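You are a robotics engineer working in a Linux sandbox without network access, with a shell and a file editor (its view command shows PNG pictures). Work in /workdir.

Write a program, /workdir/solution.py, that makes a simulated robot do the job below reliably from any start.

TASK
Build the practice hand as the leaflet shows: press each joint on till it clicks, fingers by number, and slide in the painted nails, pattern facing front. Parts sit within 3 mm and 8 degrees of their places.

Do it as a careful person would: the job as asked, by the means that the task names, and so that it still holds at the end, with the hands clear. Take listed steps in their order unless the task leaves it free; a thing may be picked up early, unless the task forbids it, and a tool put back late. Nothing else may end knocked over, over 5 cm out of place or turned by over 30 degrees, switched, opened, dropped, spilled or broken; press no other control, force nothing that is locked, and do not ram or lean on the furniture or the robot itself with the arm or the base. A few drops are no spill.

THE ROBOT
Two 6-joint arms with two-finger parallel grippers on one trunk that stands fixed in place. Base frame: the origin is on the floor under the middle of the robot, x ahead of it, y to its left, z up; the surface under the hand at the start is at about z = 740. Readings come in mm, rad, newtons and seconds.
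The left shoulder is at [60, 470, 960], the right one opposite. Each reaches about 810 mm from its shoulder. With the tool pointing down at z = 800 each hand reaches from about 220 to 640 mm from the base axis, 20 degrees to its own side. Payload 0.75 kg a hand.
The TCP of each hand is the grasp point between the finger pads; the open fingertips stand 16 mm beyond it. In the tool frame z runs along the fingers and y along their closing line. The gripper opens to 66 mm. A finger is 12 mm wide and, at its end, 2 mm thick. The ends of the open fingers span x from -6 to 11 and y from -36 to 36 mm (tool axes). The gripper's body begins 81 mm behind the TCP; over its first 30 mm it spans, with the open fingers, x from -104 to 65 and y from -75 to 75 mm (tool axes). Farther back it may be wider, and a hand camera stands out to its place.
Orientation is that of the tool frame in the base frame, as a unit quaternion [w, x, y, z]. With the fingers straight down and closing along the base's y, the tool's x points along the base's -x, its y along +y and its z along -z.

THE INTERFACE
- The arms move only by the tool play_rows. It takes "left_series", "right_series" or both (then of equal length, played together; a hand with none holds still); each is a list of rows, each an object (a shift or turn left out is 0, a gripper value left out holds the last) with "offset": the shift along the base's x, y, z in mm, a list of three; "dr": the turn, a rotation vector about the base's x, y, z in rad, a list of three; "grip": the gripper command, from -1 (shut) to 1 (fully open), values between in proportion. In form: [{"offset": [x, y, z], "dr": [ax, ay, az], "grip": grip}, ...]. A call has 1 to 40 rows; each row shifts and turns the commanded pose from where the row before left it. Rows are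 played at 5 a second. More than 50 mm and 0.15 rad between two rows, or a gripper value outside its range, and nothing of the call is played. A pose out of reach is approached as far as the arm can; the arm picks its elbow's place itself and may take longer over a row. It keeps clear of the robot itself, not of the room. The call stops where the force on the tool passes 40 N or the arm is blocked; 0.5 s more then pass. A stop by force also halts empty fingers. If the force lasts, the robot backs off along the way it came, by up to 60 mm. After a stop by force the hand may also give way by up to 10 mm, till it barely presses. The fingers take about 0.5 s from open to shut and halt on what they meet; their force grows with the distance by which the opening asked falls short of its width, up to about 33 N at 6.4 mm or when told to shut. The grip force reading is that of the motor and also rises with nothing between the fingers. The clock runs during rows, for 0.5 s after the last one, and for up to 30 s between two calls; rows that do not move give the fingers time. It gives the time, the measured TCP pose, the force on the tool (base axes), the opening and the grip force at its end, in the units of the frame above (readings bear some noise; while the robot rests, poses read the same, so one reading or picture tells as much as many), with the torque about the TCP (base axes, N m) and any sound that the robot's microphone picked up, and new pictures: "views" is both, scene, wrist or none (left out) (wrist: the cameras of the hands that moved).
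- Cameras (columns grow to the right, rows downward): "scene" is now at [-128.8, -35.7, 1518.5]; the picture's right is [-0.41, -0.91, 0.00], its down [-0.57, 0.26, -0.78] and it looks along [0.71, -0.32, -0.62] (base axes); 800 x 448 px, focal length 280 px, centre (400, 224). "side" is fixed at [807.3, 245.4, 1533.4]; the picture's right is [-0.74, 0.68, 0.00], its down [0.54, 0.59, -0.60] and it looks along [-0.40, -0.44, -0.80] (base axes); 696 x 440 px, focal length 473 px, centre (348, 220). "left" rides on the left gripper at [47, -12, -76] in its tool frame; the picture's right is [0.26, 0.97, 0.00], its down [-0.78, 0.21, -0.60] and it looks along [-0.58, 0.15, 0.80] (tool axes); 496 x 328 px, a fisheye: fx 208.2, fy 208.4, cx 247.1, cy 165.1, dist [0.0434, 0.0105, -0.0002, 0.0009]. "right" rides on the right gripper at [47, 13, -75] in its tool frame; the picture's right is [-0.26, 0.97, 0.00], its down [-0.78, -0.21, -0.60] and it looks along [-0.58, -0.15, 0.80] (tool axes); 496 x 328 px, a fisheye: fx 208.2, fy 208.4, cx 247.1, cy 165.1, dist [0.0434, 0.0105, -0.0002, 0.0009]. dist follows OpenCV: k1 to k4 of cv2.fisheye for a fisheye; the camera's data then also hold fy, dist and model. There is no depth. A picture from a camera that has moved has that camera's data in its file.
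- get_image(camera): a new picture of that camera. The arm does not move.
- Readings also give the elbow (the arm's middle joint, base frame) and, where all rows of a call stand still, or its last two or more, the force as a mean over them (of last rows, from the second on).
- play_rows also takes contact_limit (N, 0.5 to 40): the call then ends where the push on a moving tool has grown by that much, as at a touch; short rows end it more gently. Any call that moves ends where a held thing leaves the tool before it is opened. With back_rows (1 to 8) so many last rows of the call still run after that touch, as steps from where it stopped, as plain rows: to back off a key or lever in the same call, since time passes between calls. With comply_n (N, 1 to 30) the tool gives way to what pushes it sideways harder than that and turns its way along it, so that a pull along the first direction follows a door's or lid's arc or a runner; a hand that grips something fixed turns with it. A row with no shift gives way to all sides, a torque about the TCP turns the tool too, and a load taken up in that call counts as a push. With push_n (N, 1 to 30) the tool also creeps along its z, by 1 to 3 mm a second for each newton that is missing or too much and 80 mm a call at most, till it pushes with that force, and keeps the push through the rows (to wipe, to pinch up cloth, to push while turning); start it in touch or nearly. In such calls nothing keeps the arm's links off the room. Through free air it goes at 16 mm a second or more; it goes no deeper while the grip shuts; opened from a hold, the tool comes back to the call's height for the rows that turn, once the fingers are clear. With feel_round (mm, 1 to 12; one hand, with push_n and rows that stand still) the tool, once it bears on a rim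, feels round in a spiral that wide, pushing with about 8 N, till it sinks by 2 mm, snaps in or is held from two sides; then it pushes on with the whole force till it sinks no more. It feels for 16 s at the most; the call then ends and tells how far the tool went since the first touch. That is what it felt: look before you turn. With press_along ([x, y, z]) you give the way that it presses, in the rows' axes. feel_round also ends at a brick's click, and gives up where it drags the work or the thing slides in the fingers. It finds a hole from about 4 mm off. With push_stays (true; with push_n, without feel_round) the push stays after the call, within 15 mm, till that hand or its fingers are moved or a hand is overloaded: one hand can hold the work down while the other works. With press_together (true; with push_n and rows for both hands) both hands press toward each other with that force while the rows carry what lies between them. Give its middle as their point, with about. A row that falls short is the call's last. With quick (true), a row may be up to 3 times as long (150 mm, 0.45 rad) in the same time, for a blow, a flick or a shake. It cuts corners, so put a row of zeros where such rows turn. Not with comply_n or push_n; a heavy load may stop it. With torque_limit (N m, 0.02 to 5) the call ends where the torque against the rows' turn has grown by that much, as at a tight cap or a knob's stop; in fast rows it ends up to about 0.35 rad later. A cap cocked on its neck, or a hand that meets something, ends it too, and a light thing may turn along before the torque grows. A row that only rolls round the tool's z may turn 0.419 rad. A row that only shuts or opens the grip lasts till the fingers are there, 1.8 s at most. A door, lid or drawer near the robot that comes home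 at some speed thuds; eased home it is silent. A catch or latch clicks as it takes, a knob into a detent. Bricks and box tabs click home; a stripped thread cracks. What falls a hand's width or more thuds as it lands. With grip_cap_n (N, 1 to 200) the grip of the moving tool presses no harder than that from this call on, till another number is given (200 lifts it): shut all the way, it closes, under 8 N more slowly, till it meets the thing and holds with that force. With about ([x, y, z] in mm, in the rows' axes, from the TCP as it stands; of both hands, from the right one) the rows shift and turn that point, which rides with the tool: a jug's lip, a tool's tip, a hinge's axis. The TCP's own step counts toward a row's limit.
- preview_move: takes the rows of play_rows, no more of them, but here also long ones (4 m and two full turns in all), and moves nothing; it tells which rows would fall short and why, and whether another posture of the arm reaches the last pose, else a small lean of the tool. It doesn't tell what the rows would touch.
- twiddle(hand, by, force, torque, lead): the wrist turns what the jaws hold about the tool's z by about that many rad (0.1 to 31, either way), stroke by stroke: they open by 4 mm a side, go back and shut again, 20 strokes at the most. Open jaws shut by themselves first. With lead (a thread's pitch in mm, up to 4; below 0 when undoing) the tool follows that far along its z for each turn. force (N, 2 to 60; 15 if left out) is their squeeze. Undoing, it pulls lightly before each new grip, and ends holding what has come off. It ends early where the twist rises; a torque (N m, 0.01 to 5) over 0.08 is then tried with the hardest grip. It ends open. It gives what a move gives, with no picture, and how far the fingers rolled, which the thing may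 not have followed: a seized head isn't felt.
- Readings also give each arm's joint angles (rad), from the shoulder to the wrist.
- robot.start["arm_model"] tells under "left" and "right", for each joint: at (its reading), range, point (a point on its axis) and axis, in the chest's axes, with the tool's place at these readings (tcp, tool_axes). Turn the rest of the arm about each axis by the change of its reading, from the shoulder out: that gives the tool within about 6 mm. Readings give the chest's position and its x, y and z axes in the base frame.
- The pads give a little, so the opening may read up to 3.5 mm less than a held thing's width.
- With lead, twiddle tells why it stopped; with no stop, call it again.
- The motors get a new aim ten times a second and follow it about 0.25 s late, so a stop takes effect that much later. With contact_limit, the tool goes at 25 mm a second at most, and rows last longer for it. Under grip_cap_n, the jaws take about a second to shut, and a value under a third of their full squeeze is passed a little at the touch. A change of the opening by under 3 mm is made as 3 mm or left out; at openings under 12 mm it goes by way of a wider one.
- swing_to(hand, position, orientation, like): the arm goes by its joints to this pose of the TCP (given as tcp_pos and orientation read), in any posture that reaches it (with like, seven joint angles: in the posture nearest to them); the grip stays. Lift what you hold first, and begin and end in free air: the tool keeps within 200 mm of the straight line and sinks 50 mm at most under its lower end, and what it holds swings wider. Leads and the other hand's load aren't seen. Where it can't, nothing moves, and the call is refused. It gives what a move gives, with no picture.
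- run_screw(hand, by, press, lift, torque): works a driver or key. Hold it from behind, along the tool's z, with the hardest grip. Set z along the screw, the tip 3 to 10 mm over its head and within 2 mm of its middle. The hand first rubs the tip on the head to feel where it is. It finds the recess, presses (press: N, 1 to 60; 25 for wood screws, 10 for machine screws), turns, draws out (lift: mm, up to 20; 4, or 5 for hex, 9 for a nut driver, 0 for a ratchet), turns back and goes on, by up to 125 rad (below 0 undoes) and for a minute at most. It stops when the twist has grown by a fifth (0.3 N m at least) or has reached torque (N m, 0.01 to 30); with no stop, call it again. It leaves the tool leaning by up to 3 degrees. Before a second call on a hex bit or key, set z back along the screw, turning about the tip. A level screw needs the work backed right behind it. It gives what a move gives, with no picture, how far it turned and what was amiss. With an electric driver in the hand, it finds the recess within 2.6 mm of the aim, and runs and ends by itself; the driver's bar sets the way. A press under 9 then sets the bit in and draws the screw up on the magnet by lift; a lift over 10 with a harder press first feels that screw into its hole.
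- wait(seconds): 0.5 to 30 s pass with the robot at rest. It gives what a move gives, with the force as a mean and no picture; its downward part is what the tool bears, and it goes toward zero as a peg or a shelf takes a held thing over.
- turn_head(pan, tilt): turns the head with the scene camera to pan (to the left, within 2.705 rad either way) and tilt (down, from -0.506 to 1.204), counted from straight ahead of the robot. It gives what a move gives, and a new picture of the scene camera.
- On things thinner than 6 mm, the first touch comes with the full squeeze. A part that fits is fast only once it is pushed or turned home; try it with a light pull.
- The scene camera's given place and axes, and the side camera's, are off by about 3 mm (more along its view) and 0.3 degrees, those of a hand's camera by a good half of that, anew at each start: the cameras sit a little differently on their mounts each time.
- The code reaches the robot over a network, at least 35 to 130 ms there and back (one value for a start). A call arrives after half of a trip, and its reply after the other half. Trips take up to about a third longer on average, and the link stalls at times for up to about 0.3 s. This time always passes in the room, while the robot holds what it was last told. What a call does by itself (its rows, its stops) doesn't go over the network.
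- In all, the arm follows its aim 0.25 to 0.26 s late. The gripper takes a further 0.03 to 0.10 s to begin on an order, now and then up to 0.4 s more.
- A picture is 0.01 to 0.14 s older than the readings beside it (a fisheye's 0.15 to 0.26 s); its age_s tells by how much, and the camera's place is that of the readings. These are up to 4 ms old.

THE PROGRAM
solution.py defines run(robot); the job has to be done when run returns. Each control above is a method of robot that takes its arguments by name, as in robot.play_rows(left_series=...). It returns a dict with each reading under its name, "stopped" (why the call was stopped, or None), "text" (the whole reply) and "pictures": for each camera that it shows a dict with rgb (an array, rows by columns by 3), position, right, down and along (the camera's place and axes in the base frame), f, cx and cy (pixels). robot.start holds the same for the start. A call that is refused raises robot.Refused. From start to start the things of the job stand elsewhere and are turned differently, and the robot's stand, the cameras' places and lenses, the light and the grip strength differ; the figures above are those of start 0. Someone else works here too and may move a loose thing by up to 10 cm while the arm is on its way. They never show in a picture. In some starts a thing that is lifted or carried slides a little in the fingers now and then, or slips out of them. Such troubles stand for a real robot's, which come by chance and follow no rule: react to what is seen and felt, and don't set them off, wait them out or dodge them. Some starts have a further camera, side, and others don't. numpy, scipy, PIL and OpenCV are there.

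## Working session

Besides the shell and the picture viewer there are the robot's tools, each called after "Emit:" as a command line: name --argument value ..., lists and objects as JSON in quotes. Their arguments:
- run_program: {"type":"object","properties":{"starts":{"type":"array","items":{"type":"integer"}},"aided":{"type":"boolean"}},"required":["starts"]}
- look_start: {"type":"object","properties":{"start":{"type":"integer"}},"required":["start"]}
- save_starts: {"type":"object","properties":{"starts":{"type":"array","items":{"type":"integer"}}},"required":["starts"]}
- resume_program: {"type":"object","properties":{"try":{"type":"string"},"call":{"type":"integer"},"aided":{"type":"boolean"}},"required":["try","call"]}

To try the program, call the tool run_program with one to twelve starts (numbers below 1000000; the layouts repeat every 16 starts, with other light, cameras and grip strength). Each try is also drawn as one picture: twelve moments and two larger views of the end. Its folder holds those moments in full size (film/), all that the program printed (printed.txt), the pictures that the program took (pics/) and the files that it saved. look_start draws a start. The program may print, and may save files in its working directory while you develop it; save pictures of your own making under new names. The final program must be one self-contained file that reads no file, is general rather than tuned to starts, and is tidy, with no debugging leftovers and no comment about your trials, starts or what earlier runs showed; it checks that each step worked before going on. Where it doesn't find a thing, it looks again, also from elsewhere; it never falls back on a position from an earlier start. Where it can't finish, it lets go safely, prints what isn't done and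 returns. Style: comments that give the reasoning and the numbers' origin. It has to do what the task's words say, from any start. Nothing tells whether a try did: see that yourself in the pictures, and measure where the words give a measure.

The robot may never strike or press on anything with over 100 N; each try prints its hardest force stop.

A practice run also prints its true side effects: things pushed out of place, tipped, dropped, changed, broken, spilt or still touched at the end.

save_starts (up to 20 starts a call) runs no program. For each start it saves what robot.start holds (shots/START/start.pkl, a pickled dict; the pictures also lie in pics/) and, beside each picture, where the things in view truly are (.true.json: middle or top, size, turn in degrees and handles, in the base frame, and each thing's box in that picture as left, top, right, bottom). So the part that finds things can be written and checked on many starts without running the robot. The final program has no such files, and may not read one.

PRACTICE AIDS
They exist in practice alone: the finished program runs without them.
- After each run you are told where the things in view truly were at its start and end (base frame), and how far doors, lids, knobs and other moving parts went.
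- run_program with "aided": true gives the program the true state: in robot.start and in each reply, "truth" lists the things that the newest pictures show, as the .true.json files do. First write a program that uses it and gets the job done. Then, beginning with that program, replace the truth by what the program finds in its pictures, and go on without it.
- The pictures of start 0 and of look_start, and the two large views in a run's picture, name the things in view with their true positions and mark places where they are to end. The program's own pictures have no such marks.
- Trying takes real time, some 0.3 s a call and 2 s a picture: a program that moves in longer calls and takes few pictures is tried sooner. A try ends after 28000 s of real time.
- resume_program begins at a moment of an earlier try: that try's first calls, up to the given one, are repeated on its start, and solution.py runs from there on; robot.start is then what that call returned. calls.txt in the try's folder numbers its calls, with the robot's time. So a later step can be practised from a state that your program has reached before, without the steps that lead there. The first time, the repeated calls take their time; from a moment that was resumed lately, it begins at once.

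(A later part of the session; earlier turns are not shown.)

```bash
cd /workdir; cat src/a_math.py src/b_shapes.py
```

```text
import functools
import itertools

import cv2
import numpy as np
from scipy.linalg import block_diag
from scipy.optimize import linear_sum_assignment
from scipy.spatial import KDTree
from scipy.spatial.transform import Rotation

# ---------------------------------------------------------------- poses
# A pose is a 4 x 4 matrix in mm; the helpers also take stacks of them.

X, Y, Z = 0, 1, 2
UP = np.array([0., 0., 1.])
rad = np.radians
norm = np.linalg.norm


def turn(axis, angle):
    angle = np.asarray(angle, float)
    pose = np.zeros(angle.shape + (4, 4))
    i, j = (axis + 1) % 3, (axis + 2) % 3
    pose[..., 3, 3] = pose[..., axis, axis] = 1
    pose[..., i, i] = pose[..., j, j] = np.cos(angle)
    pose[..., j, i] = np.sin(angle)
    pose[..., i, j] = -np.sin(angle)
    return pose


def shift(x=0., y=0., z=0.):
    place = np.stack(np.broadcast_arrays(x, y, z), -1)
    pose = np.tile(np.eye(4), place.shape[:-1] + (1, 1))
    pose[..., :3, 3] = place
    return pose


def inv(pose):
    back = pose.copy()
    back[..., :3, :3] = np.swapaxes(pose[..., :3, :3], -1, -2)
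    back[..., :3, 3:] = -back[..., :3, :3] @ pose[..., :3, 3:]
    return back


def apply(pose, points):
    return np.asarray(points) @ pose[:3, :3].T + pose[:3, 3]


def apply_each(poses, point):
    return poses[:, :3, :3] @ point + poses[:, :3, 3]


def unit(vectors):
    return vectors / (norm(vectors, axis=-1, keepdims=True) + 1e-12)


def twist(six):
    """The pose made of a shift and a rotation vector."""
    pose = shift(*six[:3])
    pose[:3, :3] = Rotation.from_rotvec(six[3:]).as_matrix()
    return pose


def untwist(pose):
    return np.concatenate([pose[..., :3, 3], Rotation.from_matrix(pose[..., :3, :3]).as_rotvec()], -1)


def step_between(a, b):
    """Shift and turn from pose a to pose b, in the axes that both are given in."""
    return np.r_[b[:3, 3] - a[:3, 3], untwist(b @ inv(a))[3:]]


def stepped(pose, six):
    moved = twist(np.r_[0, 0, 0, six[3:]]) @ pose
    moved[:3, 3] = pose[:3, 3] + six[:3]
    return moved


def leaning(azimuth, tilt, roll=0.):
    """Tool turned from straight down by tilt toward azimuth; at roll 0 its camera is on the low side."""
    return turn(Z, rad(azimuth)) @ turn(Y, np.pi - rad(tilt)) @ turn(Z, rad(roll))


def grid(*axes):
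    """All combinations of the given values, one flat array for each axis."""
    return [a.ravel() for a in np.meshgrid(*axes, indexing='ij')]


# ---------------------------------------------------------------- kinematics
# Link lengths and limits are those of robot.start["arm_model"]; the left arm
# is the right one with joints 1, 4 and 6 counted the other way round.

SIDE = {'right': 1, 'left': -1}
UPPER_ARM, FOREARM, HAND, ELBOW_KINK = 305.9, 300.0, 199.6, 0.1957
# Limits for planning: joint 3 stops 0.3 rad short of a straight elbow and joint 5
# 0.3 rad short of a straight wrist, where rows could flip the posture.
LOWEST = np.array([-1.5, -1.5, ELBOW_KINK + 0.3, -2.4, 0.3, -2.85])
HIGHEST = np.array([2.2, 1.19, 2.8, 2.4, 2.1, 2.85])


def shoulder(hand):
    return np.array([60., -470. * SIDE[hand], 960.])


def links(hand, q):
    """Poses of shoulder, elbow, wrist and tool for joint angles q."""
    q = np.moveaxis(np.asarray(q, float), -1, 0)
    side = SIDE[hand]
    base = shift(*shoulder(hand)) @ turn(Z, side * q[0])
    elbow = base @ turn(Y, q[1] + ELBOW_KINK) @ shift(z=UPPER_ARM)
    wrist = elbow @ turn(Y, q[2] - ELBOW_KINK) @ shift(z=FOREARM) @ turn(Z, side * q[3])
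    return base, elbow, wrist, wrist @ turn(Y, q[4]) @ turn(Z, side * q[5]) @ shift(z=HAND)


def forward(hand, q):
    return links(hand, q)[3]


def inverse(hand, pose, longest=UPPER_ARM + FOREARM):
    """Joint angles with the elbow up and the wrist bent; the wrist stops short at longest from the shoulder."""
    side = SIDE[hand]
    wrist = pose[..., :3, 3] - HAND * pose[..., :3, 2] - shoulder(hand)
    span = np.minimum(norm(wrist, axis=-1), longest)
    azimuth = np.arctan2(wrist[..., Y], wrist[..., X])
    pitch = np.arccos(unit(wrist)[..., Z])

    def corner(near, far):
        return np.arccos(np.clip((near ** 2 + span ** 2 - far ** 2) / (2 * near * span), -1, 1))

    upper, lower = pitch - corner(UPPER_ARM, FOREARM), pitch + corner(FOREARM, UPPER_ARM)
    rest = turn(Y, -lower) @ turn(Z, -azimuth) @ pose
    return np.stack([side * azimuth, upper - ELBOW_KINK, lower - upper + ELBOW_KINK,
                     side * np.arctan2(rest[..., 1, 2], rest[..., 0, 2]),
                     np.arccos(np.clip(rest[..., 2, 2], -1, 1)),
                     side * np.arctan2(rest[..., 2, 1], -rest[..., 2, 0])], -1)


def spare(q):
    """How far (rad) the nearest joint is from its planning limit."""
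    return np.minimum(q - LOWEST, HIGHEST - q).min(-1)


def jacobian(hand, q, point=(0, 0, 0)):
    """Shift and turn, in base axes, of a point of the tool for each joint."""
    base, elbow, wrist, tool = links(hand, q)
    side = SIDE[hand]
    axes = np.array([side * UP, base[:3, Y], base[:3, Y], side * wrist[:3, Z], wrist[:3, Y], side * tool[:3, Z]])
    pivots = np.array([m[:3, 3] for m in (base, base, elbow, wrist, wrist, wrist)])
    return np.c_[np.cross(axes, apply(tool, point) - pivots), axes].T


# ---------------------------------------------------------------- shapes

# Typical colours of the surfaces. They only decide which colour difference marks an edge.
PAINT = {'skin': (200, 150, 118), 'white': (205, 203, 200), 'board': (72, 84, 92), 'table': (145, 145, 150),
         'black': (55, 53, 55), 'steel': (105, 108, 112), 'green': (110, 150, 110), 'hole': (30, 25, 22),
         'robot': (32, 32, 33), 'room': (170, 168, 168), 'grey': (165, 167, 170), 'orange': (190, 80, 45),
         'blue': (75, 135, 185), 'pink': (190, 85, 135), 'purple': (90, 45, 135)}
INK = {name: i for i, name in enumerate(PAINT)}


class Solid:
    """A convex solid lofted through rings of equally many points."""

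    def __init__(self, rings, paint, ends=(True, True), drawn=True):
        rings = np.array(rings, float)
        self.rings, self.paint, self.drawn = rings, INK[paint], drawn
        self.points = rings.reshape(-1, 3)
        self.middle = (self.points.min(0) + self.points.max(0)) / 2
        self.radius = norm(self.points - self.middle, axis=1).max()
        ahead = np.roll(rings, -1, 1)
        caps = [np.cross(rings[i] - rings[i].mean(0), ahead[i] - rings[i].mean(0)).sum(0) for i in (0, -1)]
        normals = unit(np.vstack([np.cross(ahead[1:] - rings[:-1], rings[1:] - ahead[:-1]).reshape(-1, 3),
                                  -caps[0], caps[1]]))
        self.normals = normals * np.sign(normals[-1] @ (rings[-1].mean(0) - rings[0].mean(0)))
        self.offsets = (self.points @ self.normals.T).max(0)
        # An edge is two points and the two faces that meet there. An end that
        # merges into another solid has no rim.
        corner = np.arange(len(self.points)).reshape(rings.shape[:2])
        face = corner[:-1]
        cap = np.full((1, rings.shape[1]), face.size)
        around = np.stack([corner, np.roll(corner, -1, 1), np.vstack([cap, face]), np.vstack([face, cap + 1])], -1)
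        along = np.stack([corner[:-1], corner[1:], np.roll(face, 1, 1), face], -1)
        around = around[(0 if ends[0] else 1):(None if ends[1] else -1)]
        self.edges = np.vstack([around.reshape(-1, 4), along.reshape(-1, 4)])

    def outline(self, eye):
        """The edges between a face that looks at the eye and one that looks away."""
        facing = self.normals @ eye > self.offsets
        return self.edges[(facing[self.edges[:, 2]] != facing[self.edges[:, 3]]) & self.drawn, :2]

    def hit(self, eye, rays):
        """How far each ray goes till it enters the solid."""
        depth = np.full(len(rays), np.inf)
        to_middle = self.middle - eye
        ahead = rays @ to_middle
        near = np.nonzero((to_middle @ to_middle - ahead ** 2 < self.radius ** 2) & (ahead > -self.radius))[0]
        if len(near):
            slope = rays[near] @ self.normals.T
            entering = slope <= -1e-9
            cut = (self.offsets - self.normals @ eye) / np.where(entering, slope, np.maximum(slope, 1e-9))
            first, last = np.where(entering, cut, -np.inf).max(1), np.where(entering, np.inf, cut).min(1)
            depth[near] = np.where((first < last) & (first > 0), first, np.inf)
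        return depth

    def distance(self, points):
        """A lower bound of each point's distance; below 0 inside."""
        return (points @ self.normals.T - self.offsets).max(-1)

    def cloud(self, pitch):
        """Points on the surface, about pitch apart."""
        rings = np.concatenate([self.rings[:1].mean(1, keepdims=True) + 0 * self.rings[:1], self.rings,
                                self.rings[-1:].mean(1, keepdims=True) + 0 * self.rings[:1]])
        for _ in range(2):
            rings = np.concatenate([np.linspace(a, b, int(norm(b - a, axis=1).max() / pitch) + 2)
                                    for a, b in zip(rings, rings[1:])])
            rings = np.swapaxes(np.concatenate([rings, rings[:, :1]], 1), 0, 1)
        points = rings.reshape(-1, 3)
        return points[np.unique(np.round(points / pitch), axis=0, return_index=True)[1]]


class Mark:
    """A patch of another colour on a surface; its corners go anticlockwise, seen from outside."""

    def __init__(self, points, normal, inner, outer, closed=True):
        self.points = np.array(points, float)
        self.normal = np.broadcast_to(np.array(normal, float), self.points.shape)
        self.inner, self.outer = INK[inner], INK[outer]
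        corner = np.arange(len(self.points))
        self.edges = np.c_[corner, np.roll(corner, -1)][:None if closed else -1]

    def outline(self, eye):
        return self.edges[((unit(eye - self.points) * self.normal).sum(1) > 0.25)[self.edges[:, 0]]]


class Frame:
    """Something with a pose in its parent's axes and, mostly, shapes."""

    def __init__(self, pose, parent=None, shapes=()):
        self.pose, self.parent, self.shapes = pose, parent, list(shapes)
        self.solids = [shape for shape in self.shapes if isinstance(shape, Solid)]
        self.clouds = {}
        self.home = None    # the pose that it keeps near to, while it is held or fast on its parent

    def cloud(self, pitch):
        """Points on its solids, leaving out those as large as the board."""
        if pitch not in self.clouds:
            self.clouds[pitch] = np.vstack([solid.cloud(pitch) for solid in self.solids if solid.radius < 250])
        return self.clouds[pitch]

    def world(self):
        return self.pose if self.parent is None else self.parent.world() @ self.pose

    def chain(self):
        return [self] + (self.parent.chain() if self.parent else [])

    def attach(self, parent):
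        """Rides with another parent from now on, without moving."""
        pose = self.world()
        self.pose, self.parent = (pose if parent is None else inv(parent.world()) @ pose), parent


def oval(width, depth, z, power=2., x=0., count=24):
    angle = (np.arange(count) + 0.5) * 2 * np.pi / count
    ring = np.c_[np.cos(angle), np.sin(angle)]
    # The corners stand out a little, so that the polygon is as wide as the oval on average.
    ring = np.sign(ring) * np.abs(ring) ** (2 / power) * [width / 2, depth / 2] / np.cos(np.pi / count) ** 0.66
    return np.c_[ring + [x, 0], np.full(count, z)]


def dovetail(front, back, depth, z, x=0., y=0., inset=0.):
    """The keyed cross-section of all pegs and holes: wide side to the front."""
    a, b, d = front / 2 - 1.3 * inset, back / 2 - 0.75 * inset, depth / 2 - inset
    return np.array([[-a, -d, z], [a, -d, z], [b, d, z], [-b, d, z]]) + [x, y, 0]


def oblong(x0, x1, y0, y1, z):
    return [[x0, y0, z], [x1, y0, z], [x1, y1, z], [x0, y1, z]]


def block(x0, x1, y0, y1, z0, z1, paint, drawn=True):
    return Solid([oblong(x0, x1, y0, y1, z0), oblong(x0, x1, y0, y1, z1)], paint, drawn=drawn)


# The kit. Each part's origin is the middle of its foot, with z up and y to the back.
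# The sizes are those of the product, measured in close pictures of its parts.
COLOUR = {1: 'grey', 2: 'orange', 3: 'blue', 4: 'pink', 5: 'purple'}    # of label and nail, from the leaflet
FINGER_LENGTH = {1: 27.8, 2: 43.7, 3: 52.5, 4: 47.7, 5: 34.6}           # without the peg
PALM_SEAT = {1: (-73.2, 0., 52.1), **{n: ((n - 3.5) * 25.5, 0., 85.1) for n in (2, 3, 4, 5)}}
POCKET = shift(0, -4.1, 14)                                             # a nail's seat in its tip
PEG_HEIGHT, BOARD_THICKNESS = 9., 8.
TABLE = 740.                                                            # from the robot's description
HOLDERS = [(110. + 40 * k, y, 0.) for y in (-68., -5.) for k in range(5)]
RACK_SLOTS = [(110. + 40 * k, 62., 2.) for k in range(5)]


def peg(x, z):
    return Solid([dovetail(9, 5.1, 6.4, z + up, x, 0, inset) for up, inset in ((0, 0), (7.2, 0), (PEG_HEIGHT, 0.9))], 'white')


def board_shapes():
    holders = [Solid([dovetail(7.8, 3.9, 5.1, z, x, y) for z in (2.5, 6.1)], 'white', ends=(False, True))
               for x, y, _ in HOLDERS]
    holders.append(block(-178.4, -162.4, 40, 50, 0, 10, 'white', drawn=False))    # the palm's
    return [block(-900, 900, -500, 600, -30, -BOARD_THICKNESS, 'table', drawn=False),
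            block(-299.1, 299.1, -104.8, 104.3, -BOARD_THICKNESS, 0, 'board'),
            block(93.2, 287, 53.1, 73, 0, 11.6, 'white')] + holders


def stand_shapes():
    return [Solid([oval(d, d, z, count=48) for d, z in ((114.5, 0), (114.5, 15.1), (109.6, 17))], 'black'),
            Solid([dovetail(23.2, 12, 10.5, z, inset=inset) for z, inset in ((17, 0), (58, 0), (60, 1.5))], 'steel')]


def cuff_shapes():
    rings = [oval(57.1 - inset, 41.3 - inset, z, 2.24, count=36) for z, inset in ((0, 1.8), (1.8, 0), (20, 0), (21.7, 1.8))]
    return [Solid(rings, 'green'), Mark(dovetail(25.2, 16.3, 12.5, 21.7), UP, 'hole', 'green')]


def label(x, y, z, radius, n, bend=1e4):
    """The numbered dot on a front that curves back with the radius bend."""
    angle = np.arange(20) * np.pi / 10
    round_by = radius * np.cos(angle) / bend
    points = np.c_[x + bend * np.sin(round_by), y + bend * (1 - np.cos(round_by)), z + radius * np.sin(angle)]
    return Mark(points, np.c_[np.sin(round_by), -np.cos(round_by), 0 * angle], COLOUR[n] if n > 1 else 'white', 'skin')


def palm_shapes():
    rings = [oval(*ring, count=32) for ring in (
        (54, 36.9, 0, 2), (56.2, 37.3, 11.4, 2), (91, 31.6, 41.3, 3.6), (100.6, 27, 62.4, 4.4),
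        (102.6, 25.2, 81.7, 4.4), (99.7, 21.4, 85.1, 4.4))]
    ball = [oval(32.1, 29.4, 21.8, x=-33.9), oval(21.6, 20.5, 38.4, x=-67), oval(20.7, 19.8, 52.1, x=-73.2)]
    return ([Solid(rings[1:], 'skin', ends=(False, True)), Solid(rings[:2], 'skin', ends=(True, False)),
             Solid(ball, 'skin', ends=(False, True)), label(-62.2, -13.6, 38.2, 5.9, 1)]
            + [peg(x, z) for x, _, z in PALM_SEAT.values()]
            + [label(PALM_SEAT[n][0], -13.8, 74.6, 5.9, n) for n in (2, 3, 4, 5)])


def socket():
    return Mark(dovetail(11.3, 7, 7.6, 0)[::-1], -UP, 'hole', 'skin')


def finger_shapes(n):
    length = FINGER_LENGTH[n]
    return [Solid([oval(18.5, 17.8, 0, 2.15), oval(17.7, 16.6, length, 2.15)], 'skin'), peg(0, length), socket(),
            label(0, -9.3, 0.55 * length, 6, n, bend=9.4)]


def tip_shapes():
    def behind_bed(width, depth, y, z):
        """The part of an oval that lies behind the nail bed, which is flat at y = -2."""
        start = -np.arcsin(((2 + y) / (depth / 2)) ** (2.7 / 2))
        angle = np.linspace(start, np.pi - start, 15)
        ring = np.c_[np.cos(angle), np.sin(angle)]
        return np.c_[np.sign(ring) * np.abs(ring) ** (2 / 2.7) * [width / 2, depth / 2] + [0, y], np.full(15, z)]

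    return [Solid([oval(*ring, 2.7) for ring in ((17.2, 16.9, 0), (17.8, 17.5, 11), (18.4, 17.5, 23.4))], 'skin'),
            Solid([behind_bed(*ring) for ring in ((18.4, 17.5, 0, 23.4), (17, 16.4, 0, 29), (13.7, 12.4, 0.3, 33),
                                                  (8.6, 6.9, 0.6, 35.3))], 'skin', ends=(False, True)), socket(),
            Mark(np.roll(oblong(-7.1, 7.1, -6.2, -3.5, 23.4), 1, 0), (0, -0.6, 0.8), 'hole', 'skin', False)]


def nail_shapes(n):
    """A shell that is hollow behind, in three strips; its foot is rounded and its free end tapers."""
    def section(x):
        foot, top = {5.9: (3.9, 21.5), 4.75: (0.7, 38)}.get(abs(x), (0, 38))
        return [[x, 1.6 * (x / 6) ** 2 + y, z] for y, z in ((-0.95, foot), (-0.65, foot), (-0.65, top), (-0.95, top))]

    return [Solid([section(x) for x in strip], COLOUR[n], (strip[0] < -2, strip[2] > 2))
            for strip in ((-5.9, -4.75, -2), (-2, 0, 2), (2, 4.75, 5.9))]


def jaw_shapes(side):
    """A jaw is a pointed wedge; its pad lies at y = 0. The sizes are from its silhouettes."""
    rings = [oblong(x0, x1, side * inner, side * outer, z) for z, x0, x1, inner, outer in (
        (-81, -28, 29, 5.7, 29), (-52, -28, 29, 4.6, 27), (-15, -15, 17, 3.1, 14), (5, -5.5, 11, 1.2, 5.8),
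        (16, 0.5, 7.5, 0.3, 2))]
    return [Solid(rings[:3], 'robot', drawn=False), Solid(rings[2:], 'robot', drawn=False)]
```

```bash
cd /workdir; cat src/c_vision.py; cat src/e_clearance.py
```

```text
# ---------------------------------------------------------------- fitting shapes to pictures

# log(R / G) and log(B / G) of the coloured things, against white; measured in the hands' pictures.
HUES = {'skin': (0.21, -0.17), 'green': (-0.2, -0.12), 'orange': (0.55, -0.25), 'blue': (-0.3, 0.19),
        'pink': (0.4, 0.2), 'purple': (0.22, 0.52), 'board': (-0.1, 0.08), 'table': (-0.035, 0.055)}


def hue_of(colours):
    logs = np.log(colours + 2)
    return logs[..., [0, 2]] - logs[..., [1]]


def shows(hues, paint):
    """Whether each hue is that of a paint; shade deepens it, and gloss and blur pale it."""
    share = (hues @ [1, 1j]) / (np.asarray(paint) @ [1, 1j])
    return (np.abs(np.angle(share)) < 0.42) & (np.abs(share) > 0.55) & (np.abs(share) < 1.9)


def edge_probes():
    """For each pair of paints, the mix of R, G and B that rises from the second to the first.

    Hue is used where it differs, as shadows leave it alone. Where neither hue nor
    brightness differs much, the edge's sign is open and it counts for little.
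    """
    colours = np.array(list(PAINT.values()), float)
    bright = colours.mean(1)
    hue = colours / bright[:, None]
    by_hue = hue[:, None] - hue[None]
    by_light = np.log(bright[:, None] / bright[None])
    coloured = norm(by_hue, axis=2) > 0.25
    vague = ~coloured & (np.abs(by_light) <= 0.3)
    return np.where(coloured[..., None], unit(by_hue), np.where(vague, 1, np.sign(by_light))[..., None] / 3), vague


PROBE, VAGUE = edge_probes()
TELLING_HUE = np.array([HUES[name] if name in HUES and norm(HUES[name]) > 0.2 else (9, 9) for name in PAINT])
GAMMA = 1.4    # undoes enough of the tone curve that bright things measure no wider than they are


def camera_pose(picture):
    u, _, v = np.linalg.svd(np.c_[picture['right'], picture['down'], picture['along']])
    pose = shift(*picture['position'])
    pose[:3, :3] = u @ v
    return pose


class View:
    """A picture, the frame of its camera and the bodies that are expected in it."""

    def __init__(self, picture, frame, bodies, tints=()):
        self.image = picture['rgb'].astype(np.float32)
        self.tint = np.median(tints, axis=0) if len(tints) else np.zeros(2)
        self.frame, self.bodies = frame, list(bodies)
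        self.focal = np.array([picture['f'], picture.get('fy', picture['f'])])
        self.centre = np.array([picture['cx'], picture['cy']])
        self.fisheye = picture.get('dist')

    def bend(self, angle):
        return np.polyval(np.r_[self.fisheye[::-1], 1], angle ** 2)

    def project(self, points):
        """Pixels of points that are given in the camera's axes."""
        if self.fisheye is None:
            return self.centre + self.focal * points[:, :2] / np.maximum(points[:, 2:], 1)
        aside = np.hypot(points[:, X], points[:, Y]) + 1e-9
        angle = np.arctan2(aside, points[:, Z])
        return self.centre + self.focal * points[:, :2] * (angle * self.bend(angle) / aside)[:, None]

    def pixels(self, points):
        return self.project(apply(inv(self.frame.world()), points))

    def rays(self, pixels):
        flat = (pixels - self.centre) / self.focal
        if self.fisheye is None:
            return unit(np.c_[flat, np.ones(len(flat))])
        angle = radius = norm(flat, axis=1) + 1e-9
        for _ in range(6):
            angle = radius / self.bend(angle)
        return np.c_[flat * (np.sin(angle) / radius)[:, None], np.cos(angle)]

    def inside(self, pixels, margin=4):
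        within = ((pixels > margin) & (pixels < np.array(self.image.shape[1::-1]) - 1 - margin)).all(1)
        # The fisheye's picture is black outside a circle of 235 px.
        return within if self.fisheye is None else within & (norm(pixels - self.centre, axis=1) < 235 - margin)

    def cast(self, rays, bodies=None):
        """Depth, paint and body number of what each ray meets first."""
        camera = self.frame.world()
        depth, paint, owner = np.full(len(rays), 1e4), np.full(len(rays), INK['room']), np.full(len(rays), -1)
        for number, body in enumerate(self.bodies if bodies is None else bodies):
            local = inv(body.world()) @ camera
            turned = rays @ local[:3, :3].T
            for solid in body.solids:
                reach = solid.hit(local[:3, 3], turned)
                nearer = reach < depth
                depth[nearer], paint[nearer], owner[nearer] = reach[nearer], solid.paint, number
        return depth, paint, owner

    def outline(self, bodies, gap=3.):
        """Points some px apart on the visible edges of bodies, with normals and the paints on both sides."""
        found = []
        for number, body in enumerate(bodies):
            seen = inv(self.frame.world()) @ body.world()
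            eye = inv(seen)[:3, 3]
            for shape in body.shapes:
                edges = shape.outline(eye)
                if not len(edges):
                    continue
                start, end = shape.points[edges[:, 0]], shape.points[edges[:, 1]]
                length = self.focal[0] * np.arccos(np.clip((unit(start - eye) * unit(end - eye)).sum(1), -1, 1))
                length = np.minimum(length, np.sqrt(60 * length))    # long straight edges need few points
                run = np.r_[0, np.cumsum(length)]
                pitch = np.clip(run[-1] / 16, 1, gap)
                at = np.arange(pitch / 2, run[-1], pitch)
                edge = np.searchsorted(run, at) - 1
                local = start[edge] + (end - start)[edge] * ((at - run[edge]) / length[edge])[:, None]
                paints = (shape.inner, shape.outer) if isinstance(shape, Mark) else (-1, -1)
                found.append((local, apply(seen, local), unit((end - start)[edge]) @ seen[:3, :3].T,
                              np.tile([number, self.bodies.index(body), *paints], (len(at), 1))))
        if not found:
            return None
        local, point, tangent, tag = map(np.concatenate, zip(*found))
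        keep = self.inside(self.project(point)) & (point[:, Z] > 10) & (norm(point, axis=1) > 30)
        local, point, tangent, tag = local[keep], point[keep], tangent[keep], tag[keep]
        pixel, distance = self.project(point), norm(point, axis=1)
        normal = unit(self.project(point + 0.01 * tangent) - pixel)[:, ::-1] * [1, -1]
        rays = np.vstack([unit(point), self.rays(pixel + 1.2 * normal), self.rays(pixel - 1.2 * normal)])
        depth, paint, owner = (a.reshape(3, -1) for a in self.cast(rays))
        mark = tag[:, 2] >= 0
        inner, outer = np.where(mark, tag[:, 2], paint[1]), np.where(mark, tag[:, 3], paint[2])
        keep = depth[0] > distance - np.where(mark, 1.5, 0.3)
        # Leave out what grazes something in front, and edges between equal paints.
        in_front = (owner[1:] != tag[:, 1]) & (depth[1:] < distance - 6)
        keep &= ~(in_front & (paint[1:] != INK['table']) & (paint[1:] != INK['board'])).any(0)
        keep &= (inner != outer) | (np.abs(depth[1] - depth[2]) > 12) & (inner == INK['skin'])
        if not keep.any():
            return None
        own = owner[1:] == tag[:, 1]
        outward = np.where(own[0] == own[1], np.sign(depth[1] - depth[2]), own[1] * 2 - 1) * ~mark
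        found = {'local': local, 'pixel': pixel, 'normal': normal, 'body': tag[:, 0], 'outward': outward,
                 'doubt': np.hypot(1, 0.4 * self.focal[0] / distance),    # the shapes are true to about 0.2 mm
                 'probe': PROBE[inner, outer], 'vague': VAGUE[inner, outer],
                 'hue': TELLING_HUE[np.where(outward > 0, outer, inner)]}
        return {name: values[keep] for name, values in found.items()}

    def find_edges(self, outline, reach):
        """Offset along each normal (px) of the best edge within reach, and how much it counts."""
        offsets = np.arange(-reach - 1.5, reach + 1.6, 0.5)
        normal = outline['normal'][:, None]
        across = outline['pixel'][:, None] + normal * offsets[:, None]
        colour = sum(cv2.remap(self.image, (across + k * normal[..., ::-1] * [1, -1]).astype(np.float32), None,
                               cv2.INTER_CUBIC, borderMode=cv2.BORDER_REPLICATE) for k in (-1, 0, 1)) / 3
        colour = np.maximum(colour, 1) / np.exp(np.insert(self.tint, 1, 0))
        level = colour.mean((1, 2), keepdims=True)
        light = colour ** GAMMA / (colour ** GAMMA).mean((1, 2), keepdims=True) * level / (level + 25)
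        rise = (light[:, 4:] + light[:, 3:-1] - light[:, 1:-3] - light[:, :-4]) / (2 * GAMMA)
        slope = (rise * outline['probe'][:, None]).sum(2)
        slope = np.where(outline['vague'][:, None], np.abs(slope), slope)
        # What lies behind a part may have any colour; failing a clear edge, any step counts where its paint ends.
        painted = np.pad(shows(hue_of(colour), outline['hue'][:, None]) * 1, ((0, 0), (2, 2)), 'edge')
        ends = (painted[:, :-8] - painted[:, 8:]) * outline['outward'][:, None] > 0
        failing = ends.any(1) & (slope.max(1) < 0.06)
        slope[failing] = (0.4 * norm(rise, axis=2) * cv2.dilate(np.uint8(ends), np.ones((1, 5))))[failing]
        middle, offsets = slope[:, 1:-1], offsets[3:-3]
        peak = (middle >= slope[:, :-2]) & (middle > slope[:, 2:])
        score = peak * np.minimum(middle, 0.15 + 0.2 * middle) * np.exp(-0.5 * (offsets / reach) ** 2)
        best = score.argmax(1)
        before, top, after = (slope[np.arange(len(best)), best + k] for k in range(3))
        weight = np.clip((top - 0.025) / 0.06, 0, 1) * (score.max(1) > 0) * np.where(outline['vague'], 0.3, 1)
        offset = offsets[best] + 0.25 * (before - after) / np.minimum(before - 2 * top + after, -1e-9)
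        return np.where(weight > 0, offset, 0), weight

    def best_shift(self, outline, reach):
        """The shift of the whole outline (px) that lays it on the most edges."""
        stride = 2 if reach > 12 else 1
        image = cv2.GaussianBlur(self.image, (0, 0), 0.6 + 0.6 * stride)
        level = cv2.blur(image.mean(2), (7, 7))[..., None] + 25
        slopes = np.dstack([cv2.Sobel(image, cv2.CV_32F, *d) / level for d in ((1, 0), (0, 1))]) * (1 + stride) / 6
        slopes = np.pad(slopes, ((reach, reach), (reach, reach), (0, 0)))
        steps = np.arange(-reach, reach + 1, stride)
        votes = np.zeros((len(steps), len(steps)))
        sure = ~outline['vague']
        for (u, v), normal, probe in zip(np.round(outline['pixel'][sure]).astype(int), outline['normal'][sure],
                                         outline['probe'][sure]):
            window = slopes[v:v + 2 * reach + 1:stride, u:u + 2 * reach + 1:stride]
            votes += np.clip(window @ np.outer(normal, probe).ravel(), -0.05, 0.12)
        votes -= 0.1 * max(votes.max(), 1e-6) * (steps ** 2 + steps[:, None] ** 2) / reach ** 2
        row, column = np.unravel_index(votes.argmax(), votes.shape)
        return steps[[column, row]]

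    def equations(self, outline, bodies, goal, frames):
        """How each outline point moves with each frame's pose and each body's swelling; how far its goal is (px)."""
        camera = self.frame.world()
        placed = np.array([body.world() for body in bodies])[outline['body']]
        world = np.einsum('nij,nj->ni', placed[:, :3, :3], outline['local']) + placed[:, :3, 3]
        point = apply(inv(camera), world)
        pixel, normal = self.project(point), outline['normal']
        slope = np.stack([((self.project(point + 0.01 * e) - pixel) * normal).sum(1) / 0.01 for e in np.eye(3)], 1)
        slope = slope @ camera[:3, :3].T
        columns = []
        for frame in frames:
            sign = np.array([(frame in body.chain()) - (frame in self.frame.chain()) for body in bodies])
            pose = frame.world()
            columns.append(np.c_[slope @ pose[:3, :3], np.cross(world - pose[:3, 3], slope) @ pose[:3, :3]]
                           * sign[outline['body'], None])
        columns.append(np.eye(len(bodies))[outline['body']] * outline['outward'][:, None])
        return np.hstack(columns), ((goal - pixel) * normal).sum(1)


def spread(mm, degrees, axes=np.eye(4)):
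    """Inverse covariance of a pose that is known to so many mm and degrees (one number or one for each axis).

    With axes, the pose itself, the numbers count in its parent's axes instead of its own.
    """
    turned = np.kron(np.eye(2), axes[:3, :3])
    return turned.T @ np.diag(1 / np.r_[np.broadcast_to(mm, 3), rad(np.broadcast_to(degrees, 3))] ** 2) @ turned


def sliding(mm, degrees):
    """What is known of a thing that may have slid and turned so far on a level top."""
    return spread((mm, mm, 0.02), (0.02, 0.02, degrees))


class Fit:
    """Moves frames till the outlines of bodies lie on the edges in the views.

    free gives each frame that may move the inverse covariance of its present pose, or of its home. Blur
    makes a body look some 0.3 px wider or narrower; that is fitted too, or it would pass for distance.
    """

    def __init__(self, views, bodies, free, reaches=(5, 3, 2), search=0):
        self.frames, self.bodies = list(free), list(bodies)
        before = [frame.pose if frame.home is None else frame.home for frame in self.frames]
        prior = block_diag(*free.values(), np.eye(len(bodies)) / 0.3 ** 2)
        self.swelling = np.zeros(len(bodies))
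        for stage, reach in enumerate(reaches):
            matches = []
            for view in views:
                outline = view.outline(self.bodies)
                if outline:
                    if search and not stage:
                        outline['pixel'] += view.best_shift(outline, search)
                    offset, weight = view.find_edges(outline, reach)
                    matches.append((view, outline, outline['pixel'] + outline['normal'] * offset[:, None], weight))
            for k in range(5):
                self.normal = prior.copy()
                pull = -prior @ np.concatenate([untwist(inv(b) @ f.pose) for b, f in zip(before, self.frames)]
                                               + [self.swelling])
                scale = max(0.45, 0.3 * reach * 0.7 ** k)    # px; wider misses count less and less
                self.hits, self.tried = np.zeros((2, len(self.bodies)))
                self.marks = 0      # points of marks that were found, less those that weren't
                self.misses = []    # px, of the edges that were found
                self.matched = []   # for each point, faint edges included, whether it lies on its edge
                for view, outline, goal, weight in matches:
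                    slopes, miss = view.equations(outline, self.bodies, goal, self.frames)
                    miss -= self.swelling[outline['body']] * outline['outward']
                    doubt = scale * outline['doubt']
                    trust = weight / (2 * doubt) ** 2 / (1 + (miss / doubt) ** 2 * bool(k or stage))
                    self.normal += (slopes.T * trust) @ slopes
                    pull += slopes.T @ (trust * miss)
                    sure = ~outline['vague']
                    self.misses += list(miss[sure & (weight > 0)])
                    hit = (weight > 0) & (np.abs(miss) < 0.8 * outline['doubt'])
                    self.matched += list(hit)
                    np.add.at(self.tried, outline['body'], sure)
                    np.add.at(self.hits, outline['body'], sure & hit)
                    self.marks += (2 * hit - 1)[sure & (outline['outward'] == 0)].sum()
                change = np.linalg.solve(self.normal, pull)
                self.swelling += change[6 * len(free):]
                for frame, six in zip(self.frames, change[:6 * len(free)].reshape(-1, 6)):
                    frame.pose = frame.pose @ twist(six)

    def share(self, body=None):
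        """The part of a body's outline (or of all) that lies on edges."""
        pick = slice(None) if body is None else self.bodies.index(body)
        return np.sum(self.hits[pick]) / max(np.sum(self.tried[pick]), 1)

    def merit(self):
        """For comparing guesses: the outline that is found less that which isn't; marks tell the most."""
        return 2 * self.hits.sum() - self.tried.sum() + 2 * self.marks

    def information(self, frame):
        i = 6 * self.frames.index(frame)
        return np.linalg.inv(np.linalg.inv(self.normal)[i:i + 6, i:i + 6])


# ---------------------------------------------------------------- keeping clear

# The hand behind its jaws, in tool axes: rail, camera mount, housing and wrist. The rail is as
# the robot's description gives it; the corners of the next two were felt by touching the table.
HAND_BODY = [block(*box, 'robot') for box in ((-40, 40, -75, 75, -111, -81), (30, 65, -32, 32, -115, -85),
                                              (-104, -40, -25, 25, -145, -96), (-36, 36, -36, 36, -235, -111))]
FOREARM_BODY = block(-35, 35, -35, 35, -FOREARM, 0, 'robot')
FOREARM_POINTS = FOREARM_BODY.cloud(30)
# Grades of room: beside and under the jaws, beside and under the rest (mm), and the cost of having no more.
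GRADES = ((6, 2, 20, 12, 0.), (3.5, 2, 13, 8, 0.3), (2, 1.5, 8, 5, 1.), (0.8, 0.5, 5, 3, 3.), (0, 0, 3, 2, 6.))


@functools.lru_cache(None)
def hand_points(opening, coarse=False):
    """Points on the jaws and on the rest of the hand."""
    jaws = [solid.cloud(pitch * (5 if coarse else 1)) + [0, side * opening / 2, 0]
            for side in (1, -1) for solid, pitch in zip(jaw_shapes(side), (6, 2.5))]
    jaws += [solid.points + [0, side * opening / 2, 0] for side in (1, -1) for solid in jaw_shapes(side)]
    body = [solid.cloud(40 if coarse else 10) for solid in HAND_BODY] + [solid.points for solid in HAND_BODY]
    return np.vstack(jaws), np.vstack(body)


@functools.lru_cache(None)
def arm_points():
    """Points on hand and forearm, close enough together to leave no holes in a relief."""
    return np.vstack([solid.cloud(5) for solid in HAND_BODY]), FOREARM_BODY.cloud(5)


def arm_cloud(arm):
    hand, forearm = arm_points()
    return np.vstack([apply(arm.tool.pose, hand), apply(links(arm.hand, arm.q)[2], forearm)]
                     + [apply(jaw.world(), jaw.cloud(3)) for jaw in arm.jaws])


class Relief:
    """The height of all that a hand has to keep off, on a grid.

    What is clear of it at one height is clear all the way up, so hands come and go from above.
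    """
    CELL, CORNER, SIZE = 1.5, np.array([-50., -700.]), (700, 930)

    def __init__(self, floor, clouds=()):
        self.tops = {0: floor.astype(np.float32)}
        for points in clouds:
            np.maximum.at(self.tops[0].ravel(), self.cells(points), points[:, Z].astype(np.float32))

    @classmethod
    def places(cls):
        rows, columns = grid(*map(np.arange, cls.SIZE))
        return (np.c_[rows, columns] + 0.5) * cls.CELL + cls.CORNER

    def cells(self, points):
        row, column = (np.clip((points[..., k] - self.CORNER[k]) / self.CELL, 0, self.SIZE[k] - 1).astype(np.int32)
                       for k in (X, Y))
        return row * self.SIZE[1] + column

    def top(self, beside):
        """The highest thing within so many mm of each cell."""
        if beside not in self.tops:
            steps = np.arange(-int(beside / self.CELL + 0.5), int(beside / self.CELL + 0.5) + 1) * self.CELL
            self.tops[beside] = cv2.dilate(self.tops[0], np.uint8(np.hypot(steps, steps[:, None]) <= beside + 0.75))
        return self.tops[beside].ravel()

    def gaps(self, poses, points, besides):
        """For each margin and pose, the least height of points that ride with the pose."""
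        found = [np.zeros((len(besides), 0))]
        for first in range(0, len(poses), 500):
            some = poses[first:first + 500].astype(np.float32)
            placed = points.astype(np.float32) @ np.swapaxes(some[:, :3, :3], 1, 2) + some[:, None, :3, 3]
            cells = self.cells(placed)
            found.append([(placed[..., Z] - self.top(beside)[cells]).min(1) for beside in besides])
        return np.hstack(found)

    def cost(self, poses, opening, coarse=False):
        """The cost of each pose of the tool by its grade of room."""
        beside_jaws, under_jaws, beside_body, under_body, costs = np.array(GRADES).T
        if coarse:    # few points need wide margins
            beside_jaws, beside_body = [12] * len(GRADES), [20] * len(GRADES)
        jaws, body = hand_points(opening, coarse)
        clear = ((self.gaps(poses, jaws, beside_jaws) >= under_jaws[:, None])
                 & (self.gaps(poses, body, beside_body) >= under_body[:, None]))
        return np.where(clear, costs[:, None], np.inf).min(0)


class NoWay(Trouble):
    """Nothing has moved, as no way was found."""


def way_to(arm, pose, relief, load, at_least=0.):
    """Joint angles for going up, and for going across and down to over a pose, as low as is safe but at_least so high.

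    load holds the points of what the hand carries; an empty hand opens once it is up.
    """
    points = np.vstack(hand_points(round(arm.width) if len(load) else OPEN, True) + (load,))
    margin = 13    # long moves arrive up to 8 mm off

    def room(q):
        q = np.asarray(q)
        forearm = relief.gaps(links(arm.hand, q)[2], FOREARM_POINTS, [margin])[0]
        return np.minimum(relief.gaps(arm.pose_at(q), points, [margin])[0], forearm)

    def limited(q):
        return np.clip(q, LOWEST - 0.12, HIGHEST + 0.12)

    def bent(q, detour):
        """The aim lies over the arm, and over a raised arm that is out of reach sooner."""
        return limited(q + detour + np.eye(6)[2] * max(0, 0.85 - q[2] - detour[2]) * detour.any())

    def rise(start, least, extra, first=None):
        """Up till the hand is clear, and as straight as the joints allow; the elbow stays well bent if it is."""
        longest = np.clip(norm(apply(start, (0, 0, -HAND)) - shoulder(arm.hand)), 584, 594)
        q = arm.joints_for(shift(z=least + np.arange(0, 200, 10.)) @ start, longest)
        q = limited(q[:max(1, int(np.cumprod(spare(q) > -0.3).sum()))])
        q = q if first is None else q - q[0] + first
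        clear = np.nonzero(room(q) >= margin)[0]
        return q[:clear[0] + 1 + extra // 10] if len(clear) else q

    # Turning joint 2 back lifts the whole arm; bending joint 3 as well draws it in.
    detours = [np.array([0, -back, bend, 0, 0, 0]) for back, bend in (
        (0, 0), (0.1, 0), (0.22, 0), (0.35, 0.25), (0.5, 0.2), (0.7, 0.6), (1, 0.8))]
    for extra_up, extra_down in ((0, 0), (60, 0), (60, 60)):
        up, down = rise(arm.tool.pose, 0, extra_up, arm.q), rise(pose, at_least, extra_down)
        best, best_room = None, 3.
        for a, b in sorted(itertools.product(detours, detours), key=lambda pair: norm(pair[0]) + norm(pair[1])):
            corners = [up[-1], bent(up[-1], a), bent(down[-1], b), down[-1]]
            least = room(np.vstack([np.linspace(p, q, int(np.abs(q - p).max() / 0.04) + 2)
                                    for p, q in zip(corners, corners[1:])])).min()
            if least > best_room:
                best, best_room = corners, least
            if least >= min(margin, room([up[-1], down[-1]]).min()) - 2:
                break
        if best:
            return list(up[1:]), [q for q, before in zip(best[1:], best) if norm(q - before) > 0]
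    raise NoWay('there is no clear way for the %s hand' % arm.hand)
```

```bash
cd /workdir; cat src/d_arm.py
```

```text
# ---------------------------------------------------------------- one arm

OPEN, FULL_SQUEEZE = 66., 200
# Dead band of each joint (rad): how far its aim has to turn back before it follows. These
# lie at the low end of the measured bands, since too much would overshoot. Joint 2 carries
# the arm, so its band is given for a reach of 500 mm and grows with the reach.
BAND = np.array([9, 21, 13, 3.5, 3, 10]) / 1000
# Stiffness of the joints (N mm a rad), from pressing on the table.
STIFFNESS = np.array([240, 240, 240, 150, 150, 150]) * 1000.
STILL = [np.zeros(6)] * 3    # after three such rows the arm is within 0.2 mm of its rest
# What the calibration may find: joint offsets, sag of joints 2, 3 and 5, the
# shoulder's shift and turn, and the camera's shift and turn on its mount.
TOLERANCES = np.r_[0.03, 0.03, 0.03, 0.08, 0.04, 0.04, 0.015, 0.015, 0.015, 6, 6, 6, 0.008, 0.008, 0.002,
                   1.5, 1.5, 1.5, 0.004, 0.004, 0.004]


class Trouble(Exception):
    """A step that didn't work out; it may be tried anew."""


class Stopped(Trouble):
    """The robot ended a move early."""


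class Arm:
    """Moves an arm in true coordinates, which its camera teaches it."""

    def __init__(self, robot, hand):
        self.robot, self.hand = robot, hand
        self.slack = np.zeros(6)          # where each aim stands in its dead band, from -0.5 to 0.5
        self.aim = None                   # the joints' aims, while the tool bears on something
        self.bands = BAND.copy()
        self.errors = np.zeros(len(TOLERANCES))
        self.sightings = []
        self.correction = np.eye(4)       # what the last picture showed beyond the calibration
        self.tool = Frame(np.eye(4))
        self.camera = Frame(np.eye(4), self.tool)
        self.jaws = [Frame(np.eye(4), self.tool, jaw_shapes(side)) for side in (1, -1)]
        self.tints = []
        self.clicked = False
        self.squeeze = FULL_SQUEEZE
        self.take(robot.start)
        self.mount = inv(self.read) @ camera_pose(robot.start['pictures'][hand])
        self.camera.pose = self.mount

    def take(self, reply):
        """Takes over the readings of a reply."""
        w, x, y, z = reply[self.hand + '_orientation']
        self.read = shift(*reply[self.hand + '_tcp_pos'])
        self.read[:3, :3] = Rotation.from_quat([x, y, z, w]).as_matrix()
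        self.q = np.delete(reply[self.hand + '_joint angles'], 2)
        self.width = reply[self.hand + '_gripper_width']
        self.force = np.array(reply[self.hand + '_wrist_force'])
        self.reply = reply
        self.tool.pose = self.correction @ self.modelled(self.q, self.read, self.errors)
        for jaw, side in zip(self.jaws, (1, -1)):
            jaw.pose = shift(y=side * self.width / 2)

    # Calibration

    def joint_errors(self, q, errors):
        """True minus read joint angles; the sag follows each link's lever."""
        upper, lower = np.sin(q[..., 1] + ELBOW_KINK), np.sin(q[..., 1] + q[..., 2])
        wrist = np.sin(q[..., 1] + q[..., 2] + q[..., 4] * np.cos(q[..., 3]))
        none = 0 * upper
        return errors[:6] + np.stack([none, errors[6] * (upper + 0.6 * lower - 1.3), errors[7] * (lower - 0.9), none,
                                      errors[8] * (wrist - 0.5), none], -1)

    def base_error(self, errors):
        at = shift(*shoulder(self.hand))
        return at @ twist(errors[9:15]) @ inv(at)

    def modelled(self, q, read, errors):
        true = forward(self.hand, q + self.joint_errors(q, errors))
        return self.base_error(errors) @ true @ inv(forward(self.hand, q)) @ read

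    def pose_at(self, q):
        """The true pose of the tool at these joint readings."""
        return self.base_error(self.errors) @ forward(self.hand, q + self.joint_errors(q, self.errors))

    def joints_for(self, pose, *longest):
        """The joint readings at which the tool truly has this pose."""
        true = inverse(self.hand, inv(self.base_error(self.errors)) @ pose, *longest)
        return true - self.joint_errors(true, self.errors)

    def learn(self, information):
        """Adds the pose in which a picture showed the camera to the calibration."""
        seen = self.camera.world()
        # The calibration leaves about 0.5 mm and 0.2 degrees, however sharp a picture is.
        floor = np.linalg.inv(spread(0.5, 0.2))
        weight = np.linalg.cholesky(np.linalg.inv(np.linalg.inv(information) + floor)).T
        self.sightings = [s for s in self.sightings if norm(s[0] - self.q) > 0.15][-60:]
        self.sightings.append((self.q, self.read, inv(seen @ inv(self.camera.pose)), self.camera.pose, weight))
        q, read, back, mount, weights = map(np.array, zip(*self.sightings))

        def misses(errors):
            off = back @ self.modelled(q, read, errors) @ self.mount @ twist(errors[15:]) @ inv(mount)
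            return np.einsum('nij,nj->ni', weights, untwist(off))

        for _ in range(3 if len(q) < 10 else 1):
            miss = misses(self.errors)
            slopes = np.stack([(misses(self.errors + 0.01 * e) - miss) / 0.01 for e in np.diag(TOLERANCES)], -1)
            trust = 1 / (1 + (miss ** 2).sum(1) / 30 * (len(q) > 4))
            normal = np.einsum('nia,n,nib->ab', slopes, trust, slopes) + np.eye(len(TOLERANCES))
            pull = np.einsum('nia,n,ni->a', slopes, trust, miss) + self.errors / TOLERANCES
            self.errors = self.errors - TOLERANCES * np.linalg.solve(normal, pull)
        self.uncertainty = np.linalg.inv(normal)
        self.camera.pose = self.mount @ twist(self.errors[15:])
        self.tool.pose = seen @ inv(self.camera.pose)
        self.believe()

    def believe(self):
        """Keeps the tool's pose as pictures have just shown it for the moves near here."""
        self.correction = self.tool.pose @ inv(self.modelled(self.q, self.read, self.errors))

    # Motion

    def at(self, point):
        return apply(self.tool.pose, point)

    def band(self, q):
        reach = norm((forward(self.hand, q)[:3, 3] - shoulder(self.hand))[:2])
        return self.bands * [1, reach / 500, 1, 1, 1, 1]

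    def play(self, steps, opening=None, **options):
        """Plays rows of shift and turn."""
        if self.aim is not None:
            self.aim = inverse(self.hand, functools.reduce(stepped, steps, forward(self.hand, self.aim)))
        rows = [{'offset': np.round(s[:3], 3).tolist(), 'dr': np.round(s[3:], 5).tolist()} for s in steps]
        if opening is not None:    # the jaws get 0.4 s before the arm moves
            rows = [{'grip': float(np.clip(2 * opening / OPEN - 1, -1, 1))}, {'offset': [0, 0, 0]}] + rows
        for first in range(0, len(rows), 40):
            reply = self.robot.play_rows(**{self.hand + '_series': rows[first:first + 40]}, **options)
            self.take(reply)
            self.clicked |= any(line.startswith('heard') and ('snap' in line or 'click' in line)
                                for line in reply['text'].split('\n'))
            if reply['stopped'] or 'out of reach' in reply['text']:
                self.slack, self.aim = np.zeros(6), None
                raise Stopped('the %s hand was stopped: %s' % (self.hand, reply['stopped'] or 'out of reach'))

    def follow(self, path, pace=1., **options):
        """Goes along straight lines in joint space through the given joint angles."""
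        if not len(path):
            return
        aims, now, self.aim = [self.q + self.slack * self.band(self.q)], self.q, None
        for q in path:
            band = self.band(q)
            slack = np.clip(self.slack + 6 * (q - now) / band, -0.5, 0.5)
            aims += [aims[-1] + (slack - self.slack) * band + 0.02 * (q - now), q + slack * band]
            now, self.slack = q, slack
        fine = np.concatenate([np.linspace(a, b, 30)[:-1] for a, b in zip(aims, aims[1:])] + [aims[-1:]])
        poses = forward(self.hand, fine)
        # A row may be 50 mm and 0.15 rad long; the joints, too, are kept to small steps.
        cost = np.max([norm(np.diff(poses[:, :3, 3], axis=0), axis=1) / 44,
                       norm(untwist(poses[1:] @ inv(poses[:-1]))[:, 3:], axis=1) / 0.13,
                       np.abs(np.diff(fine, axis=0)).max(1) / 0.16], 0) / pace
        run = np.r_[0, np.cumsum(cost + 1e-9)]
        # The first and last rows are half as long, to start and stop softly.
        count = int(run[-1]) + 2
        at = np.r_[0, (np.arange(count - 1) + 0.5) / (count - 1), 1] * run[-1]
        poses = forward(self.hand, np.stack([np.interp(at, run, column) for column in fine.T], 1))
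        # The farther the arm reaches, the lower it hangs: 0.038 mm a mm, measured.
        poses[:, Z, 3] += 0.038 * norm((poses[:, :3, 3] - shoulder(self.hand))[:, :2], axis=1)
        if np.abs(now - self.q).max() > 0.4:
            self.correction = np.eye(4)    # it only holds near the posture of its picture
        self.play([step_between(a, b) for a, b in zip(poses, poses[1:])] + STILL, **options)

    def line_to(self, pose):
        """Joint angles along a straight line from the tool to a true pose."""
        step = step_between(self.tool.pose, pose)
        count = int(max(norm(step[:3]) / 15, norm(step[3:]) / 0.1)) + 1
        path = self.joints_for(np.array([stepped(self.tool.pose, step * k / count) for k in range(count + 1)]))
        return path[1:] - path[0] + self.q

    def glide(self, pose, pace=0.4, **options):
        self.follow(self.line_to(pose), pace, **options)

    def command_for(self, by, point):
        """The shift to ask for so that a point of the tool shifts by so much, and each joint's share of it.

        The aim isn't turned for this: turns come out some 5 mrad off, shifts don't.
        """
        slopes, band = jacobian(self.hand, self.q, point), self.band(self.q)
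        joints_per_mm = np.linalg.inv(slopes)[:, :3]
        step = np.array(by, float)
        for _ in range(400):
            asked = joints_per_mm @ step
            lost = np.clip(asked, (-0.5 - self.slack) * band, (0.5 - self.slack) * band)
            miss = by - slopes[:3] @ (asked - lost)
            step += 0.3 * unit(miss) * max(0, norm(miss) - 0.45)    # less isn't worth turning a joint back for
        return step, asked - lost, lost / band

    def nudge(self, by, point=(0, 0, 0)):
        """Shifts a point of the tool, allowing for the joints' dead bands; returns what adapt learns from."""
        step, turned, taken_up = self.command_for(by, point)
        before, count = self.q, int(norm(step) / 6) + 1
        self.slack = self.slack + taken_up
        self.play([np.r_[step / count, 0, 0, 0]] * count + STILL)
        return turned, self.q - before, taken_up

    def adapt(self, meant, turned, taken_up):
        """Learns from how far the three large joints turned in a nudge through free air."""
        way = np.sign(meant) * [1, 1, 1, 0, 0, 0]
        # One that hasn't stirred is still short of its band's end; one that turned back shows the band's width.
        stuck = (np.abs(turned) < 0.0005) & (np.abs(meant) > 0.0007)
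        self.slack = self.slack - 0.15 * way * stuck
        wider = (0.4 * (meant - turned) * way + 0.12 * self.bands * np.abs(way) * stuck) * (np.abs(taken_up) > 0.8)
        self.bands = np.clip(self.bands + wider, 0.7 * BAND, 1.6 * BAND)

    def lower(self, point, place, within, shares=(0.3, 0.35, 0.45, 0.55, 1)):
        """Brings a point of the tool down to a true place, mending its sideways miss on the way, unless it is held up.

        Joint 2 has the widest dead band, and going down in steps never turns it back.
        """
        for attempt in range(2):
            if attempt:
                self.nudge(place - self.at(point) + 11 * UP, point)
            for share in shares:
                miss = place - self.at(point)
                if share == 1 and miss[Z] > -0.5 and norm(miss[:2]) < within:
                    break
                down = min(share * miss[Z], -0.8)
                turns = self.nudge([miss[X], miss[Y], down], point)
                lag = (self.at(point) - place + miss)[Z] - down
                if lag > 4 and self.force[Z] > 6:    # more than the joints' friction accounts for
                    note('LAG', lag, self.force)    # DEV
                    return self.play([np.r_[lag * UP, 0, 0, 0]] + STILL)
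                self.adapt(*turns)
            if norm((place - self.at(point))[:2]) < 1.5 * within:
                break

    def brace(self):
        """From here on the tool may be held up by something, so its aim is kept track of."""
        self.aim, self.anchor = self.q + self.slack * self.band(self.q), self.read

    def bear(self, point, force):
        """Presses a point of the tool with a force on what it touches.

        The joints are springs of about 2 mm a newton in all, so the aim lies far beyond the tool. Each
        gets the lag that its share of the force takes; a plain shift would press askew by 35 degrees.
        """
        if self.aim is None:
            self.brace()
        slopes = jacobian(self.hand, self.q, point)
        self.slack = np.clip(600 * np.linalg.solve(slopes, np.r_[unit(force), 0, 0, 0]), -0.5, 0.5)
        # The tool stays where the work has pushed it, but not turned: a part is a hinge between the pads.
        rest = self.q + np.linalg.solve(slopes, np.r_[0, 0, 0, step_between(self.read, self.anchor)[3:]])
        aim = rest + self.slack * self.band(self.q) + force @ slopes[:3] / STIFFNESS
        poses = forward(self.hand, np.linspace(self.aim, aim, int(np.abs(aim - self.aim).max() / 0.012) + 2))
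        self.play([step_between(a, b) for a, b in zip(poses, poses[1:])] + STILL)

    def ease(self, point):
        self.bear(point, np.zeros(3))
        self.aim = None

    def touch_down(self, point):
        """Lowers a point of the tool till it lags 2 mm behind its aim, then lets it rest there with 1 N."""
        self.brace()
        owed = 0
        for _ in range(12):
            was = self.at(point)[Z]
            self.nudge(-1.5 * UP, point)
            owed = max(0, owed + 1.5 - (was - self.at(point)[Z]))
            if owed > 2:
                break
        self.bear(point, -UP)

    def grip(self, opening, squeeze=None):
        """The squeeze (N) lasts till another is given."""
        if squeeze in (None, self.squeeze):
            return self.play(STILL[:2], opening)
        self.squeeze = squeeze
        self.play(STILL * 2, opening, grip_cap_n=squeeze)

    def picture(self):
        """A picture at rest: the fisheye's are up to 0.26 s old, so the arm first stands still for a row."""
        self.play(STILL[:1], views='wrist')
        return self.reply['pictures'][self.hand]
```

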